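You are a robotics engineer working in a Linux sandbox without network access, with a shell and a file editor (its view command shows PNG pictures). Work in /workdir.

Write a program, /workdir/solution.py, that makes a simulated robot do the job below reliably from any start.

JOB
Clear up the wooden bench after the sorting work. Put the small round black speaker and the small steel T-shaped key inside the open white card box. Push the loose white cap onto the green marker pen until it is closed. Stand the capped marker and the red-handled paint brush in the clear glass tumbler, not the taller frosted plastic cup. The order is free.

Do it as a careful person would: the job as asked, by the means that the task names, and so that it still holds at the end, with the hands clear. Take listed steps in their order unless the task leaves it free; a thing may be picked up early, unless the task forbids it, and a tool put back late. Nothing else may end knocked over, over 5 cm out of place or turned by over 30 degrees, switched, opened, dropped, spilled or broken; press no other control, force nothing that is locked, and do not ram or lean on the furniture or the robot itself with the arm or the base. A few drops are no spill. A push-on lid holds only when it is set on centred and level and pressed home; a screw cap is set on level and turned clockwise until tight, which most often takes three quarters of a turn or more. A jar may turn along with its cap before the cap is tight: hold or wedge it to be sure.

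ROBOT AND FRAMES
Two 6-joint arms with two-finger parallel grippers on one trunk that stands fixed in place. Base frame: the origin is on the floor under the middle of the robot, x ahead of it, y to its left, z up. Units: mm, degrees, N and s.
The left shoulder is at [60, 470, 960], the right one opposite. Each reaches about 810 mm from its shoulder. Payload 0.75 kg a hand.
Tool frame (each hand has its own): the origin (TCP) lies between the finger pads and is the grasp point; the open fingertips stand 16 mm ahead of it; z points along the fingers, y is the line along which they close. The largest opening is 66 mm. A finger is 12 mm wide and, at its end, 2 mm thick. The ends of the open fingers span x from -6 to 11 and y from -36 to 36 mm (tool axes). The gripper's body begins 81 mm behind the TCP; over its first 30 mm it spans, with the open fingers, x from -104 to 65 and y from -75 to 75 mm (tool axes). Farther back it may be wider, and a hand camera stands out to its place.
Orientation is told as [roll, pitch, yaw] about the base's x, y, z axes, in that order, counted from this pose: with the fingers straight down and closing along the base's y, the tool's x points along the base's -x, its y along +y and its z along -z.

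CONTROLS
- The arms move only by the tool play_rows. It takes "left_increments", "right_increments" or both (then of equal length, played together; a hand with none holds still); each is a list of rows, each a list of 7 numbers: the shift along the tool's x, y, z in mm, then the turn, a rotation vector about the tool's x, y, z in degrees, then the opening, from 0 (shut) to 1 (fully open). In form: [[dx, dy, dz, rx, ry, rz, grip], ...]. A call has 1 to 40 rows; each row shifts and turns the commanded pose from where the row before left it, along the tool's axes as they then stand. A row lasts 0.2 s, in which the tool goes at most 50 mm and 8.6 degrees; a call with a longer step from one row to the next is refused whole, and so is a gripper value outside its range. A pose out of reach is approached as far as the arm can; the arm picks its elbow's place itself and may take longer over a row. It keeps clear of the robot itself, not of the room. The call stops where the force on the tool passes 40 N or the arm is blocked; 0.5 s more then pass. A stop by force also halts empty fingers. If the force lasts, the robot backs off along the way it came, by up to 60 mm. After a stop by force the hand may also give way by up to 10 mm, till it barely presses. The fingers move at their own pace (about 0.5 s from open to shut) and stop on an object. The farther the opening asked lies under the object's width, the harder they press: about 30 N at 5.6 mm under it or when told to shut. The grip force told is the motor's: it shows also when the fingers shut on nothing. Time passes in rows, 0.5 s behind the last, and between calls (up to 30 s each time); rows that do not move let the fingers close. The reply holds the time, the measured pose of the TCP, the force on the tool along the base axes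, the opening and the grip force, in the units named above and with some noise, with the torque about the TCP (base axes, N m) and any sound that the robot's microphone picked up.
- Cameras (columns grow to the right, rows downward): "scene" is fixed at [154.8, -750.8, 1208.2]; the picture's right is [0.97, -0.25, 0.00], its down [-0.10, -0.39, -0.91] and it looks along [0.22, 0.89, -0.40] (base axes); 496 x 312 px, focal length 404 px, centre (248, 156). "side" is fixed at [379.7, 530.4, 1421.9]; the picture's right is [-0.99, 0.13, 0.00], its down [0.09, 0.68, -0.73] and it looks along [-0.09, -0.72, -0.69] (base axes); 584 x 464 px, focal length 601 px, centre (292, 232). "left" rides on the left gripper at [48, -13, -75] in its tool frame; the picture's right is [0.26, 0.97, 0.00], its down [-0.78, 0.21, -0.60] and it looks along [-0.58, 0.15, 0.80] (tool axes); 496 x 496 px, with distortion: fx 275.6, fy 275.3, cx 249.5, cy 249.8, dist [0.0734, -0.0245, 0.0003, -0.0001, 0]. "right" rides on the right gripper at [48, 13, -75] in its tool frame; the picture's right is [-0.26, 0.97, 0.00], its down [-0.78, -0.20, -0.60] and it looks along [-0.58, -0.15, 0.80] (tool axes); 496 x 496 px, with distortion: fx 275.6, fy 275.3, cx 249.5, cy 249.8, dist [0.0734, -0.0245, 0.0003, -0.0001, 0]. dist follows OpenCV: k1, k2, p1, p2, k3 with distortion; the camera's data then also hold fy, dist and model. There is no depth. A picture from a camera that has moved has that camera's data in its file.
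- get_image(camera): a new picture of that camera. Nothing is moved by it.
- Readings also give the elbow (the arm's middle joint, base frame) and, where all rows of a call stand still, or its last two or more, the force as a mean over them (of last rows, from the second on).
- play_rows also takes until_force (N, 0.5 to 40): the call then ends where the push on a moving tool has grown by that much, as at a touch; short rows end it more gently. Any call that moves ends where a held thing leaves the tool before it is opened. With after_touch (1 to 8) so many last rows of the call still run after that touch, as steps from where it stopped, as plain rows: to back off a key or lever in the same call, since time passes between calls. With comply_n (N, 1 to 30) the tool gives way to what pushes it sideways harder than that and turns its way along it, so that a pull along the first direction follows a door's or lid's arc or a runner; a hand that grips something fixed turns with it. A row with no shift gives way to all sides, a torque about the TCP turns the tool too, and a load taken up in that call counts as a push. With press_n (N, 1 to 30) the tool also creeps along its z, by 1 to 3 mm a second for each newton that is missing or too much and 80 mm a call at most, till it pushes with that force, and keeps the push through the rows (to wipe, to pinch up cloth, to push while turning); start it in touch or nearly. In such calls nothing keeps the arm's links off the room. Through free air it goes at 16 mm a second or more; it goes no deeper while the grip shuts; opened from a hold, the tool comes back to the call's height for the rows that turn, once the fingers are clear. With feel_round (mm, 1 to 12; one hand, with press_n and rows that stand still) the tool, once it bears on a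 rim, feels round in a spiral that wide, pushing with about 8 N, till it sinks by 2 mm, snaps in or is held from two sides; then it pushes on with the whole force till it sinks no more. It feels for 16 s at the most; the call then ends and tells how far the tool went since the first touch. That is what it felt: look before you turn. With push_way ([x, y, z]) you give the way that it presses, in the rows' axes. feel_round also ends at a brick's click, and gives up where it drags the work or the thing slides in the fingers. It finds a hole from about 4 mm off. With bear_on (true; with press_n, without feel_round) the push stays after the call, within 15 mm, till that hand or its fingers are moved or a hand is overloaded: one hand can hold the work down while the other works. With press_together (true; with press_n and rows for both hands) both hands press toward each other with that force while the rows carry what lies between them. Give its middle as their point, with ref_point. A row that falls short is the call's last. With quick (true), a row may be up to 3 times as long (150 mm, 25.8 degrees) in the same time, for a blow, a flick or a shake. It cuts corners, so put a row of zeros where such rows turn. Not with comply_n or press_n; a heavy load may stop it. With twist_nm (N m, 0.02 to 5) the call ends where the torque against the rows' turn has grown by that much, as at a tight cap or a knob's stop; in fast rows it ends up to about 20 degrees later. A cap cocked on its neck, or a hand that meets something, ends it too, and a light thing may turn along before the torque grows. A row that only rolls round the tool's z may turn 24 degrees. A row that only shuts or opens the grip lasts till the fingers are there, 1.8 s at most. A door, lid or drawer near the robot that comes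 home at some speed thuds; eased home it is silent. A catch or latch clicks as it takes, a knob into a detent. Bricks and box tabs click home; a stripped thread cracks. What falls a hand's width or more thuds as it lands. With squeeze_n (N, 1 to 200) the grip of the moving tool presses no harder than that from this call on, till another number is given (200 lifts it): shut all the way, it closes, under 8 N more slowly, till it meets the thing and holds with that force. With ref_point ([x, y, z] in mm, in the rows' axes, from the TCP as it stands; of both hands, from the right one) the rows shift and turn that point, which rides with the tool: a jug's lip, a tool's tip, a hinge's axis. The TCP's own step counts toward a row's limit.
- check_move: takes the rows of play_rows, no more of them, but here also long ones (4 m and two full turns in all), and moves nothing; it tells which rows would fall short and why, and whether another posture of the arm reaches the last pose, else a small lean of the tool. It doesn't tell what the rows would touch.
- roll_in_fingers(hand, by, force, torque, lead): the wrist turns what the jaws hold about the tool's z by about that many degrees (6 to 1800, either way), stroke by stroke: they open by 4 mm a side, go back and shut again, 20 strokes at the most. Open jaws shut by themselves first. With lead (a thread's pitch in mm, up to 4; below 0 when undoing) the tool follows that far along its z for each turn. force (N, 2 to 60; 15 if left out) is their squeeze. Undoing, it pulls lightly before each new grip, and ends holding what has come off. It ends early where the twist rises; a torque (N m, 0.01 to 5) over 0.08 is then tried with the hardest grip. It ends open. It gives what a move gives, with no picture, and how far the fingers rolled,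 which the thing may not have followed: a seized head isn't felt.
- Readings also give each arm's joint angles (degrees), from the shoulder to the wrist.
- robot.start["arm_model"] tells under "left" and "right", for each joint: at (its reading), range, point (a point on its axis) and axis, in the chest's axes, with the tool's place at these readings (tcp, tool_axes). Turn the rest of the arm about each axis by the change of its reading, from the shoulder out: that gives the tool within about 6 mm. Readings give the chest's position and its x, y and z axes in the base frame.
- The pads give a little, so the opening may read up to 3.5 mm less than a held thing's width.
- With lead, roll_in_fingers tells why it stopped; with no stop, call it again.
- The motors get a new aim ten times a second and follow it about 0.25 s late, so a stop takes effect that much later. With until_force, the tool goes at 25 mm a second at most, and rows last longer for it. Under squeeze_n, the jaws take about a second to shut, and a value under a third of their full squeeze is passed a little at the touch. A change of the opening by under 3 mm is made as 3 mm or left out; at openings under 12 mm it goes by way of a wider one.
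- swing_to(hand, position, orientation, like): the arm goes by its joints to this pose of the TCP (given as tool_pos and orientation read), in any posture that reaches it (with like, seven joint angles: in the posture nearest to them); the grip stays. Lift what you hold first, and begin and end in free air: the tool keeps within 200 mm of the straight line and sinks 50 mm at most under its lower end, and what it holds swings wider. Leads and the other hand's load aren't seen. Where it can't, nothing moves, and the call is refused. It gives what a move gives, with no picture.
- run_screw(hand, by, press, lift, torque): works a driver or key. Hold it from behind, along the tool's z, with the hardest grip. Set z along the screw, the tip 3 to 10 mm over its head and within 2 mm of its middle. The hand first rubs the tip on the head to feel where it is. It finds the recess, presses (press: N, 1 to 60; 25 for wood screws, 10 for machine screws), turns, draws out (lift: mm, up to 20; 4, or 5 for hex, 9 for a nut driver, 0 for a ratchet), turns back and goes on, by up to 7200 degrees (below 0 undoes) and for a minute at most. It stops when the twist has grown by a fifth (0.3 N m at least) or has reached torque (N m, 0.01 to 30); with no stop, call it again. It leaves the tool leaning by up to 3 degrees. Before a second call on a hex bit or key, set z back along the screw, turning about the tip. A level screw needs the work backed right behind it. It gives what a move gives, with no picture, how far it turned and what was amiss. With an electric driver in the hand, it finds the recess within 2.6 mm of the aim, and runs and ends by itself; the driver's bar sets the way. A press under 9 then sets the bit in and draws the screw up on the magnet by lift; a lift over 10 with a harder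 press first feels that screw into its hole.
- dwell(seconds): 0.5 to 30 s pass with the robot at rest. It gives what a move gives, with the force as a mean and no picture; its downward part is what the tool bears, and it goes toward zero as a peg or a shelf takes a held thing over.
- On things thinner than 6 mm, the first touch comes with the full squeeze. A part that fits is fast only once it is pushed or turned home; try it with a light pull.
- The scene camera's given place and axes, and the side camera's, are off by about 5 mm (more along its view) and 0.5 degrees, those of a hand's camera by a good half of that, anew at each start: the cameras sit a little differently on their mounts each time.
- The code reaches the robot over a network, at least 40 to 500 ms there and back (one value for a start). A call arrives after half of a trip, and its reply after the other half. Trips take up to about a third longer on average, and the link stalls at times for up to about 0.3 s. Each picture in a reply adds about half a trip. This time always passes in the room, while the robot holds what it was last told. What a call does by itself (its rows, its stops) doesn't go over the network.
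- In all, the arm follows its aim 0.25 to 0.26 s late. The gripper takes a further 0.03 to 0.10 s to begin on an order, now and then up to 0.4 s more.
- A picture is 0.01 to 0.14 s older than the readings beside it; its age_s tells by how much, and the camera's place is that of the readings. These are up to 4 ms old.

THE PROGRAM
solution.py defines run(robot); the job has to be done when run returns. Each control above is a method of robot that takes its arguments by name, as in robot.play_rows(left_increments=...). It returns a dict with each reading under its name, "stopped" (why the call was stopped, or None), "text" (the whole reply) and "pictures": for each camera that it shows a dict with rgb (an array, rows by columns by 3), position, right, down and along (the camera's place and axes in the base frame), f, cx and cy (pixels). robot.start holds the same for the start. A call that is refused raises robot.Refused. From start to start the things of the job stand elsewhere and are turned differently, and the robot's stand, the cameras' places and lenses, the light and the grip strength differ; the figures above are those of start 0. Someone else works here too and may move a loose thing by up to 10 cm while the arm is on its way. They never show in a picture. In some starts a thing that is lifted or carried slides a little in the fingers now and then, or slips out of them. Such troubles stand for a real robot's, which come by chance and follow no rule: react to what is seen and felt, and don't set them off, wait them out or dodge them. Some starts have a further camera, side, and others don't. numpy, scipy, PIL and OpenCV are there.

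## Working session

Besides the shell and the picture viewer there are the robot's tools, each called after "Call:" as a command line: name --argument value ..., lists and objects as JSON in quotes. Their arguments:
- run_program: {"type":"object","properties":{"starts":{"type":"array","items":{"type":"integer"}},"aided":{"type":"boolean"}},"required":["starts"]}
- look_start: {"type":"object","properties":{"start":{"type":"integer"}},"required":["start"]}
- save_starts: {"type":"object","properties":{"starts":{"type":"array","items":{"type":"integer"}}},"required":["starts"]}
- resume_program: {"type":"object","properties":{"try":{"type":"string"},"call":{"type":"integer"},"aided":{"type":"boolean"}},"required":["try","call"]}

Start 0 reads:
clock: 0.0
left_tool_pos: [278.1, 82.3, 1082.9]
left_orientation: [0.6, 0.4, -0.1]
left_wrist_force: [-1.5, 1.1, -1.6]
left_torque: [-0.04, 0.02, 0.0]
left_width: 66.0
left_gripper_force: 0.0
left_joint angles: [60.6, 18.8, 0.0, 60.1, 0.1, 101.9, 60.5]
left_elbow: [134.8, 336.9, 1225.0]
right_tool_pos: [312.1, -167.7, 1070.1]
right_orientation: [-0.4, 0.4, 0.1]
right_wrist_force: [0.2, 0.7, 1.6]
right_torque: [-0.01, 0.01, 0.01]
right_width: 66.0
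right_gripper_force: 0.0
right_joint angles: [50.2, 7.1, 0.0, 79.1, 0.1, 94.3, 50.0]
right_elbow: [122.2, -396.2, 1249.9]
chest position: [0.0, 0.2, 959.9]
chest axes: [[1.0, 0.0, 0.0], [0.0, 1.0, 0.0], [0.0, 0.0, 1.0]]
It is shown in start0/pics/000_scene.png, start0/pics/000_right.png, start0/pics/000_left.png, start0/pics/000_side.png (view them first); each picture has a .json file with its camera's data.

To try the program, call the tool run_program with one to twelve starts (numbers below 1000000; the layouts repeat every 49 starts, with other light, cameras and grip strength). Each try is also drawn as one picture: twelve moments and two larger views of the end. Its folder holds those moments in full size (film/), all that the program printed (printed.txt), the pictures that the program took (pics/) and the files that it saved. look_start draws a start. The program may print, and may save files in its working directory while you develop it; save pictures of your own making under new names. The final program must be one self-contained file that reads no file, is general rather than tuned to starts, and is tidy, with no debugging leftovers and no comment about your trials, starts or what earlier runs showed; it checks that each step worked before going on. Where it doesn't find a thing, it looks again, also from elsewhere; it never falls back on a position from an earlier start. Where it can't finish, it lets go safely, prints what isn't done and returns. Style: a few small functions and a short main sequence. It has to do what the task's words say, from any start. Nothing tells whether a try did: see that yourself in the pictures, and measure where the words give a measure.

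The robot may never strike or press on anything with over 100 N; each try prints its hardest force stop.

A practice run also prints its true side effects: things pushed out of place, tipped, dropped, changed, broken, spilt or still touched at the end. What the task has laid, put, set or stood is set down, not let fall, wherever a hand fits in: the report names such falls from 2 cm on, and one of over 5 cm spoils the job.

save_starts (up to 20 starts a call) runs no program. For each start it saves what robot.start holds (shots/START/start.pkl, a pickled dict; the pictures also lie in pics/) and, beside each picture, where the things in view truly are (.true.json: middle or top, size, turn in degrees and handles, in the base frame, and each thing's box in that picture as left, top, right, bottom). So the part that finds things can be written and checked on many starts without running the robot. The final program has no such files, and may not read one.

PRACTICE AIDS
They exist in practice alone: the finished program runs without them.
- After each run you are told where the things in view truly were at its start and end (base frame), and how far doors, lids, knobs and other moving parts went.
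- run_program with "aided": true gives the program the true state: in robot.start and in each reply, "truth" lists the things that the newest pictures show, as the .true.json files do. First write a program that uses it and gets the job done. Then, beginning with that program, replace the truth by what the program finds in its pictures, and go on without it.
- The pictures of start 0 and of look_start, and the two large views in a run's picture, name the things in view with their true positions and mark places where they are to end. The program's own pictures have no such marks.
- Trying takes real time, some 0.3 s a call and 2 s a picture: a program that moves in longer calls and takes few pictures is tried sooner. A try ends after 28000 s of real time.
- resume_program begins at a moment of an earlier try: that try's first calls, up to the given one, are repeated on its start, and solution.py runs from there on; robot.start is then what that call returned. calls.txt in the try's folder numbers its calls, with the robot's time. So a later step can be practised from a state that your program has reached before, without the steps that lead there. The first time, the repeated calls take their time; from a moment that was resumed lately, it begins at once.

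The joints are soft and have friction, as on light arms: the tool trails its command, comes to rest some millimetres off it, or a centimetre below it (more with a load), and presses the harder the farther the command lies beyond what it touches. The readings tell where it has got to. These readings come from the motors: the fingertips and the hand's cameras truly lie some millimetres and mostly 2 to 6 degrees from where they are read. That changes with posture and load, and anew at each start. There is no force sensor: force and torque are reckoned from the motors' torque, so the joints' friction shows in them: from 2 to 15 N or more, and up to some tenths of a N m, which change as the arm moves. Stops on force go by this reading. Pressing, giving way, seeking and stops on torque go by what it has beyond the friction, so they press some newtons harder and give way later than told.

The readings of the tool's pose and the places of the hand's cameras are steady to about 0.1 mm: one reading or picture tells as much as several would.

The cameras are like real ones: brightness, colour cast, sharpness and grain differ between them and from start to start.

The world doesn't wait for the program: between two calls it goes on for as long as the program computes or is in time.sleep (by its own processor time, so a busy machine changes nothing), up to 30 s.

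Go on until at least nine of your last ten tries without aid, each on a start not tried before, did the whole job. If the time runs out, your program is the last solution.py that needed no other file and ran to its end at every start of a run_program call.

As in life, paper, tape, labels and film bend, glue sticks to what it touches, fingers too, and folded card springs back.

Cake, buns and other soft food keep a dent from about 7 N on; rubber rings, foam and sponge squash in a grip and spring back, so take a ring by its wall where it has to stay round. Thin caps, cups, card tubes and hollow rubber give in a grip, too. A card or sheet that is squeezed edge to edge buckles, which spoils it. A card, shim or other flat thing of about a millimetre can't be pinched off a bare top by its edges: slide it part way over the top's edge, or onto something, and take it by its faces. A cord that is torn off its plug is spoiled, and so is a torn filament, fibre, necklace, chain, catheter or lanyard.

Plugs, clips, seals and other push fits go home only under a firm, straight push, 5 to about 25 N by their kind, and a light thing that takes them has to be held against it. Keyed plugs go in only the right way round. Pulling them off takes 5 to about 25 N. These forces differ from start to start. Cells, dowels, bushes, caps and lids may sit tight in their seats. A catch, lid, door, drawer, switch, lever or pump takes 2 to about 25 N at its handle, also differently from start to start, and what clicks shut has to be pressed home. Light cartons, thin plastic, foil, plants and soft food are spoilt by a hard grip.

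```bash
cd /workdir; ls -laR . | head -50; cat start0/pics/*.json; nproc; free -g; python3 -c "import cv2, scipy, numpy; print(cv2.__version__, scipy.__version__, numpy.__version__)"; pip list 2>/dev/null
```

```text
.:
total 16
drwxr-xr-x  4 agent agent 4096 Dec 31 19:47 .
drwxr-xr-x 22 root  root  4096 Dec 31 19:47 ..
drwxr-xr-x  2 agent agent 4096 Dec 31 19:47 pics
drwxr-xr-x  3 agent agent 4096 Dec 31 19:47 start0

./pics:
total 8
drwxr-xr-x 2 agent agent 4096 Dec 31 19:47 .
drwxr-xr-x 4 agent agent 4096 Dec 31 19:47 ..

./start0:
total 12
drwxr-xr-x 3 agent agent 4096 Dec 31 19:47 .
drwxr-xr-x 4 agent agent 4096 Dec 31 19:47 ..
drwxr-xr-x 2 agent agent 4096 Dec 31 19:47 pics

./start0/pics:
total 1360
drwxr-xr-x 2 agent agent   4096 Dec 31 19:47 .
drwxr-xr-x 3 agent agent   4096 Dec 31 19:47 ..
-rw-r--r-- 1 agent agent    273 Jan  1  1970 000_left.json
-rw-r--r-- 1 agent agent 349746 Jan  1  1970 000_left.png
-rw-r--r-- 1 agent agent    276 Jan  1  1970 000_right.json
-rw-r--r-- 1 agent agent 322897 Jan  1  1970 000_right.png
-rw-r--r-- 1 agent agent    197 Jan  1  1970 000_scene.json
-rw-r--r-- 1 agent agent 238327 Jan  1  1970 000_scene.png
-rw-r--r-- 1 agent agent    196 Jan  1  1970 000_side.json
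-rw-r--r-- 1 agent agent 449383 Jan  1  1970 000_side.png
{"position": [230.8, 69.1, 1157.9], "right": [-0.2541, 0.9672, 0.011], "down": [0.7801, 0.1982, 0.5934], "along": [0.5717, 0.1594, -0.8049], "f": 275.6, "cx": 249.5, "cy": 249.8, "fy": 275.3, "dist": [0.0734, -0.0245, 0.0003, -0.0001, 0], "model": "radial", "age_s": 0.048}{"position": [263.6, -153.3, 1145.0], "right": [0.2544, 0.967, -0.0089], "down": [0.7795, -0.1996, 0.5937], "along": [0.5724, -0.158, -0.8046], "f": 275.6, "cx": 249.5, "cy": 249.8, "fy": 275.3, "dist": [0.0734, -0.0245, 0.0003, -0.0001, 0], "model": "radial", "age_s": 0.017}{"position": [154.8, -750.8, 1208.2], "right": [0.9694, -0.2455, 0.0], "down": [-0.0994, -0.3924, -0.9144], "along": [0.2245, 0.8864, -0.4048], "f": 404.3, "cx": 248.0, "cy": 156.0, "age_s": 0.026}{"position": [379.7, 530.4, 1421.9], "right": [-0.9917, 0.1284, 0.0], "down": [0.0884, 0.6825, -0.7255], "along": [-0.0931, -0.7195, -0.6882], "f": 600.8, "cx": 292.0, "cy": 232.0, "age_s": 0.044}2
               total        used        free      shared  buff/cache   available
Mem:               3           0           3           0           0           3
Swap:              0           0           0
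4.12.0 1.16.1 2.3.5
```

View /workdir/start0/pics/000_scene.png

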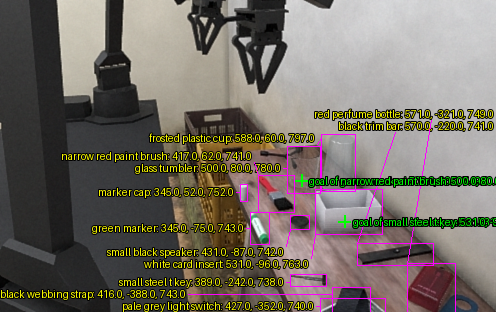

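View /workdir/start0/pics/000_right.png

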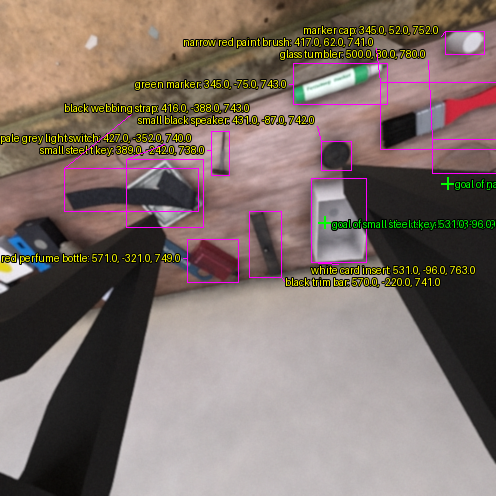

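View /workdir/start0/pics/000_left.png

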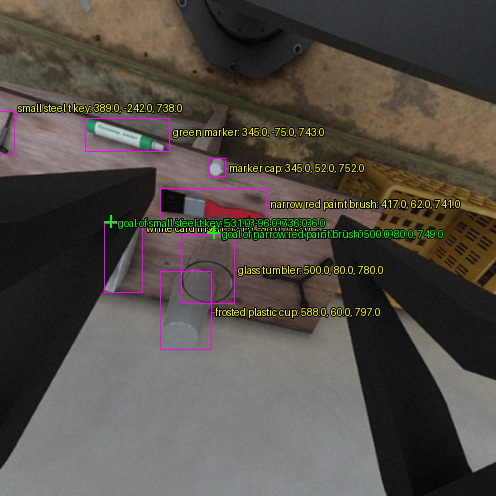

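View /workdir/start0/pics/000_side.png

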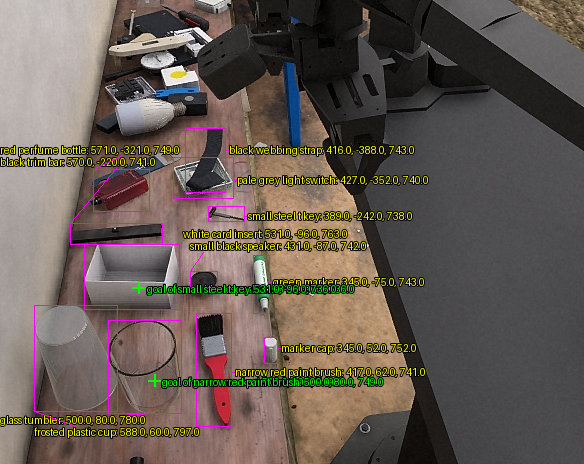

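Call:
save_starts --starts '[0,1,2,3,4,5,6,7,8,9,10,11,12,13,14,15,16,17,18,19]'

```text
shots/0: start.pkl, pics/000_scene.true.json, pics/000_right.true.json, pics/000_left.true.json, pics/000_side.true.json
shots/1: start.pkl, pics/000_scene.true.json, pics/000_right.true.json, pics/000_left.true.json, pics/000_side.true.json
shots/2: start.pkl, pics/000_scene.true.json, pics/000_right.true.json, pics/000_left.true.json, pics/000_side.true.json
shots/3: start.pkl, pics/000_scene.true.json, pics/000_right.true.json, pics/000_left.true.json, pics/000_side.true.json
shots/4: start.pkl, pics/000_scene.true.json, pics/000_right.true.json, pics/000_left.true.json, pics/000_side.true.json
shots/5: start.pkl, pics/000_scene.true.json, pics/000_right.true.json, pics/000_left.true.json, pics/000_side.true.json
shots/6: start.pkl, pics/000_scene.true.json, pics/000_right.true.json, pics/000_left.true.json, pics/000_side.true.json
shots/7: start.pkl, pics/000_scene.true.json, pics/000_right.true.json, pics/000_left.true.json, pics/000_side.true.json
shots/8: start.pkl, pics/000_scene.true.json, pics/000_right.true.json, pics/000_left.true.json, pics/000_side.true.json
shots/9: start.pkl, pics/000_scene.true.json, pics/000_right.true.json, pics/000_left.true.json, pics/000_side.true.json
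shots/10: start.pkl, pics/000_scene.true.json, pics/000_right.true.json, pics/000_left.true.json, pics/000_side.true.json
shots/11: start.pkl, pics/000_scene.true.json, pics/000_right.true.json, pics/000_left.true.json, pics/000_side.true.json
shots/12: start.pkl, pics/000_scene.true.json, pics/000_right.true.json, pics/000_left.true.json, pics/000_side.true.json
shots/13: start.pkl, pics/000_scene.true.json, pics/000_right.true.json, pics/000_left.true.json, pics/000_side.true.json
shots/14: start.pkl, pics/000_scene.true.json, pics/000_right.true.json, pics/000_left.true.json, pics/000_side.true.json
shots/15: start.pkl, pics/000_scene.true.json, pics/000_right.true.json, pics/000_left.true.json, pics/000_side.true.json
shots/16: start.pkl, pics/000_scene.true.json, pics/000_right.true.json, pics/000_left.true.json, pics/000_side.true.json
shots/17: start.pkl, pics/000_scene.true.json, pics/000_right.true.json, pics/000_left.true.json, pics/000_side.true.json
shots/18: start.pkl, pics/000_scene.true.json, pics/000_right.true.json, pics/000_left.true.json, pics/000_side.true.json
shots/19: start.pkl, pics/000_scene.true.json, pics/000_right.true.json, pics/000_left.true.json, pics/000_side.true.json
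```

```bash
cd /workdir; ls shots/0 shots/0/pics; cat shots/0/pics/000_scene.true.json; echo; python3 -c "
import pickle
d=pickle.load(open('shots/0/start.pkl','rb'))
for k,v in d.items():
    if k=='pictures':
        for c,p in v.items(): print(c,{a:(b if a!='rgb' else b.shape) for a,b in p.items()})
    else: print(k,repr(v))
"
```

```text
shots/0:
pics
start.pkl

shots/0/pics:
000_left.json
000_left.png
000_left.true.json
000_right.json
000_right.png
000_right.true.json
000_scene.json
000_scene.png
000_scene.true.json
000_side.json
000_side.png
000_side.true.json
{"time_s": 0.0, "things": [{"name": "small black speaker", "centre": [431.0, -87.0, 742.0], "size": [40.0, 40.0, 15.0], "yaw": -75.0, "tilt": 0, "foot_top_z": [734.0, 749.0], "box": [290, 215, 309, 229]}, {"name": "white card insert", "top": [531.0, -96.0, 736.0], "size": [106.0, 66.0], "yaw": -9.0}, {"name": "small steel t key", "centre": [389.0, -242.0, 738.0], "size": [61.0, 26.0, 7.0], "yaw": -24.0, "tilt": 0, "foot_top_z": [734.0, 741.0], "box": [290, 274, 326, 286]}, {"name": "green marker", "centre": [345.0, -75.0, 743.0], "size": [17.0, 17.0, 108.0], "yaw": 0.0, "tilt": 90, "foot_top_z": [733.0, 753.0], "box": [250, 212, 269, 244]}, {"name": "glass tumbler", "centre": [500.0, 80.0, 780.0], "size": [80.0, 78.0, 92.0], "yaw": -90.0, "tilt": 0, "foot_top_z": [734.0, 826.0], "box": [287, 146, 320, 193]}, {"name": "narrow red paint brush", "centre": [417.0, 62.0, 741.0], "size": [169.0, 34.0, 14.0], "yaw": -85.0, "tilt": 0, "foot_top_z": [734.0, 749.0], "box": [258, 175, 294, 212]}, {"name": "marker cap", "centre": [345.0, 52.0, 752.0], "size": [19.0, 17.0, 36.0], "yaw": -90.0, "tilt": 0, "foot_top_z": [734.0, 770.0], "box": [240, 184, 247, 201]}, {"name": "white card insert", "centre": [531.0, -96.0, 763.0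], "size": [114.0, 74.0, 58.0], "yaw": -9.0, "tilt": 0, "foot_top_z": [734.0, 792.0], "box": [315, 189, 382, 234]}, {"name": "pale grey light switch", "centre": [427.0, -352.0, 740.0], "size": [86.0, 86.0, 12.0], "yaw": -73.0, "tilt": 0, "foot_top_z": [734.0, 746.0], "box": [320, 298, 385, 312]}, {"name": "black webbing strap", "centre": [416.0, -388.0, 743.0], "corners": [[457.0, -314.0, 753.0], [426.0, -296.0, 756.0], [384.0, -508.0, 735.0], [414.0, -515.0, 735.0]], "top_z": 763.0, "own_corners": [[414.0, -515.0, 735.0], [406.0, -355.0, 747.0], [387.0, -332.0, 741.0], [384.0, -508.0, 735.0]], "lies_open": 0.88, "box": [332, 287, 370, 312]}, {"name": "black trim bar", "centre": [570.0, -220.0, 741.0], "size": [145.0, 23.0, 13.0], "yaw": 0.0, "tilt": 0, "foot_top_z": [734.0, 747.0], "box": [357, 243, 433, 265]}, {"name": "frosted plastic cup", "centre": [588.0, 60.0, 797.0], "size": [82.0, 82.0, 126.0], "yaw": -90.0, "tilt": 0, "foot_top_z": [734.0, 860.0], "box": [321, 134, 355, 191]}, {"name": "red perfume bottle", "centre": [571.0, -321.0, 749.0], "size": [89.0, 49.0, 29.0], "yaw": 35.0, "tilt": 0, "foot_top_z": [734.0, 763.0], "box": [407, 263, 455, 312]}]}
stopped None
text 'clock: 0.0\nleft_tool_pos: [278.1, 82.3, 1082.9]\nleft_orientation: [0.6, 0.4, -0.1]\nleft_wrist_force: [-1.5, 1.1, -1.6]\nleft_torque: [-0.04, 0.02, 0.0]\nleft_width: 66.0\nleft_gripper_force: 0.0\nleft_joint angles: [60.6, 18.8, 0.0, 60.1, 0.1, 101.9, 60.5]\nleft_elbow: [134.8, 336.9, 1225.0]\nright_tool_pos: [312.1, -167.7, 1070.1]\nright_orientation: [-0.4, 0.4, 0.1]\nright_wrist_force: [0.2, 0.7, 1.6]\nright_torque: [-0.01, 0.01, 0.01]\nright_width: 66.0\nright_gripper_force: 0.0\nright_joint angles: [50.2, 7.1, 0.0, 79.1, 0.1, 94.3, 50.0]\nright_elbow: [122.2, -396.2, 1249.9]\nchest position: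 [0.0, 0.2, 959.9]\nchest axes: [[1.0, 0.0, 0.0], [0.0, 1.0, 0.0], [0.0, 0.0, 1.0]]'
clock 0.0
left_tool_pos [278.1, 82.3, 1082.9]
left_orientation [0.6, 0.4, -0.1]
left_wrist_force [-1.5, 1.1, -1.6]
left_torque [-0.04, 0.02, 0.0]
left_width 66.0
left_gripper_force 0.0
left_joint angles [60.6, 18.8, 0.0, 60.1, 0.1, 101.9, 60.5]
left_elbow [134.8, 336.9, 1225.0]
right_tool_pos [312.1, -167.7, 1070.1]
right_orientation [-0.4, 0.4, 0.1]
right_wrist_force [0.2, 0.7, 1.6]
right_torque [-0.01, 0.01, 0.01]
right_width 66.0
right_gripper_force 0.0
right_joint angles [50.2, 7.1, 0.0, 79.1, 0.1, 94.3, 50.0]
right_elbow [122.2, -396.2, 1249.9]
chest position [0.0, 0.2, 959.9]
chest axes [[1.0, 0.0, 0.0], [0.0, 1.0, 0.0], [0.0, 0.0, 1.0]]
scene {'position': array([ 154.8, -750.8, 1208.2]), 'right': array([ 0.9694, -0.2455,  0.    ]), 'down': array([-0.0994, -0.3924, -0.9144]), 'along': array([ 0.2245,  0.8864, -0.4048]), 'f': 404.3, 'cx': 248.0, 'cy': 156.0, 'age_s': 0.026, 'rgb': (312, 496, 3)}
right {'position': array([ 263.6, -153.3, 1145. ]), 'right': array([ 0.2544,  0.967 , -0.0089]), 'down': array([ 0.7795, -0.1996,  0.5937]), 'along': array([ 0.5724, -0.158 , -0.8046]), 'f': 275.6, 'cx': 249.5, 'cy': 249.8, 'fy': 275.3, 'dist': array([ 0.0734, -0.0245,  0.0003, -0.0001,  0.    ]), 'model': 'radial', 'age_s': 0.017, 'rgb': (496, 496, 3)}
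left {'position': array([ 230.8,   69.1, 1157.9]), 'right': array([-0.2541,  0.9672,  0.011 ]), 'down': array([0.7801, 0.1982, 0.5934]), 'along': array([ 0.5717,  0.1594, -0.8049]), 'f': 275.6, 'cx': 249.5, 'cy': 249.8, 'fy': 275.3, 'dist': array([ 0.0734, -0.0245,  0.0003, -0.0001,  0.    ]), 'model': 'radial', 'age_s': 0.048, 'rgb': (496, 496, 3)}
side {'position': array([ 379.7,  530.4, 1421.9]), 'right': array([-0.9917,  0.1284,  0.    ]), 'down': array([ 0.0884,  0.6825, -0.7255]), 'along': array([-0.0931, -0.7195, -0.6882]), 'f': 600.8, 'cx': 292.0, 'cy': 232.0, 'age_s': 0.044, 'rgb': (464, 584, 3)}
arm_model {'left': {'at': [60.59, 18.8, 0.0, 60.06, 0.08, 101.87, 60.51], 'range': [[-175.0, 175.0], [-104.0, 70.0], [0.0, 0.0], [2.0, 178.0], [-175.0, 175.0], [-105.0, 126.0], [-175.0, 175.0]], 'point': [[60.0, 470.0, -48.1], [60.0, 470.0, 0.0], [60.0, 470.0, 0.0], [135.2, 336.7, 264.8], [231.5, 165.7, 303.4], [279.7, 80.2, 322.7], [278.9, 81.3, 218.0]], 'axis': [[0.0, 0.0, -1.0], [0.8712, 0.491, 0.0], [0.0, 0.0, 0.0], [0.8712, 0.491, 0.0], [-0.4818, 0.8547, -0.1932], [0.8713, 0.4908, -0.0014], [0.0075, -0.0104, 0.9999]], 'slides': [False, False, False, False, False, False, False], 'tcp': [278.3, 82.3, 123.0], 'tool_axes': [[-1.0, 0.001, 0.0067], [0.001, 0.9999, 0.0104], [-0.0067, 0.0104, -0.9999]]}, 'right': {'at': [50.17, 7.11, 0.0, 79.15, 0.07, 94.32, 49.98], 'range': [[-175.0, 175.0], [-104.0, 70.0], [0.0, 0.0], [2.0, 178.0], [-175.0, 175.0], [-105.0, 126.0], [-175.0, 175.0]], 'point': [[60.0, -470.0, -48.0], [60.0, -470.0, 0.0], [60.0, -470.0, 0.0], [121.6, -396.1, 290.3], [249.5, -242.8, 303.4], [313.4, -166.2, 309.9], [312.6, -166.9, 205.2]], 'axis': [[0.0, 0.0, 1.0], [-0.768, 0.6405, 0.0], [0.0, 0.0, 0.0], [-0.768, 0.6405, 0.0], [0.6391, 0.7663, 0.0653], [-0.768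, 0.6404, 0.0013], [-0.0074, -0.0069, -0.9999]], 'slides': [False, False, False, False, False, False, False], 'tcp': [312.0, -167.6, 110.2], 'tool_axes': [[-1.0, -0.0026, 0.0066], [-0.0026, 1.0, -0.0069], [-0.0066, -0.0069, -1.0]]}}
```

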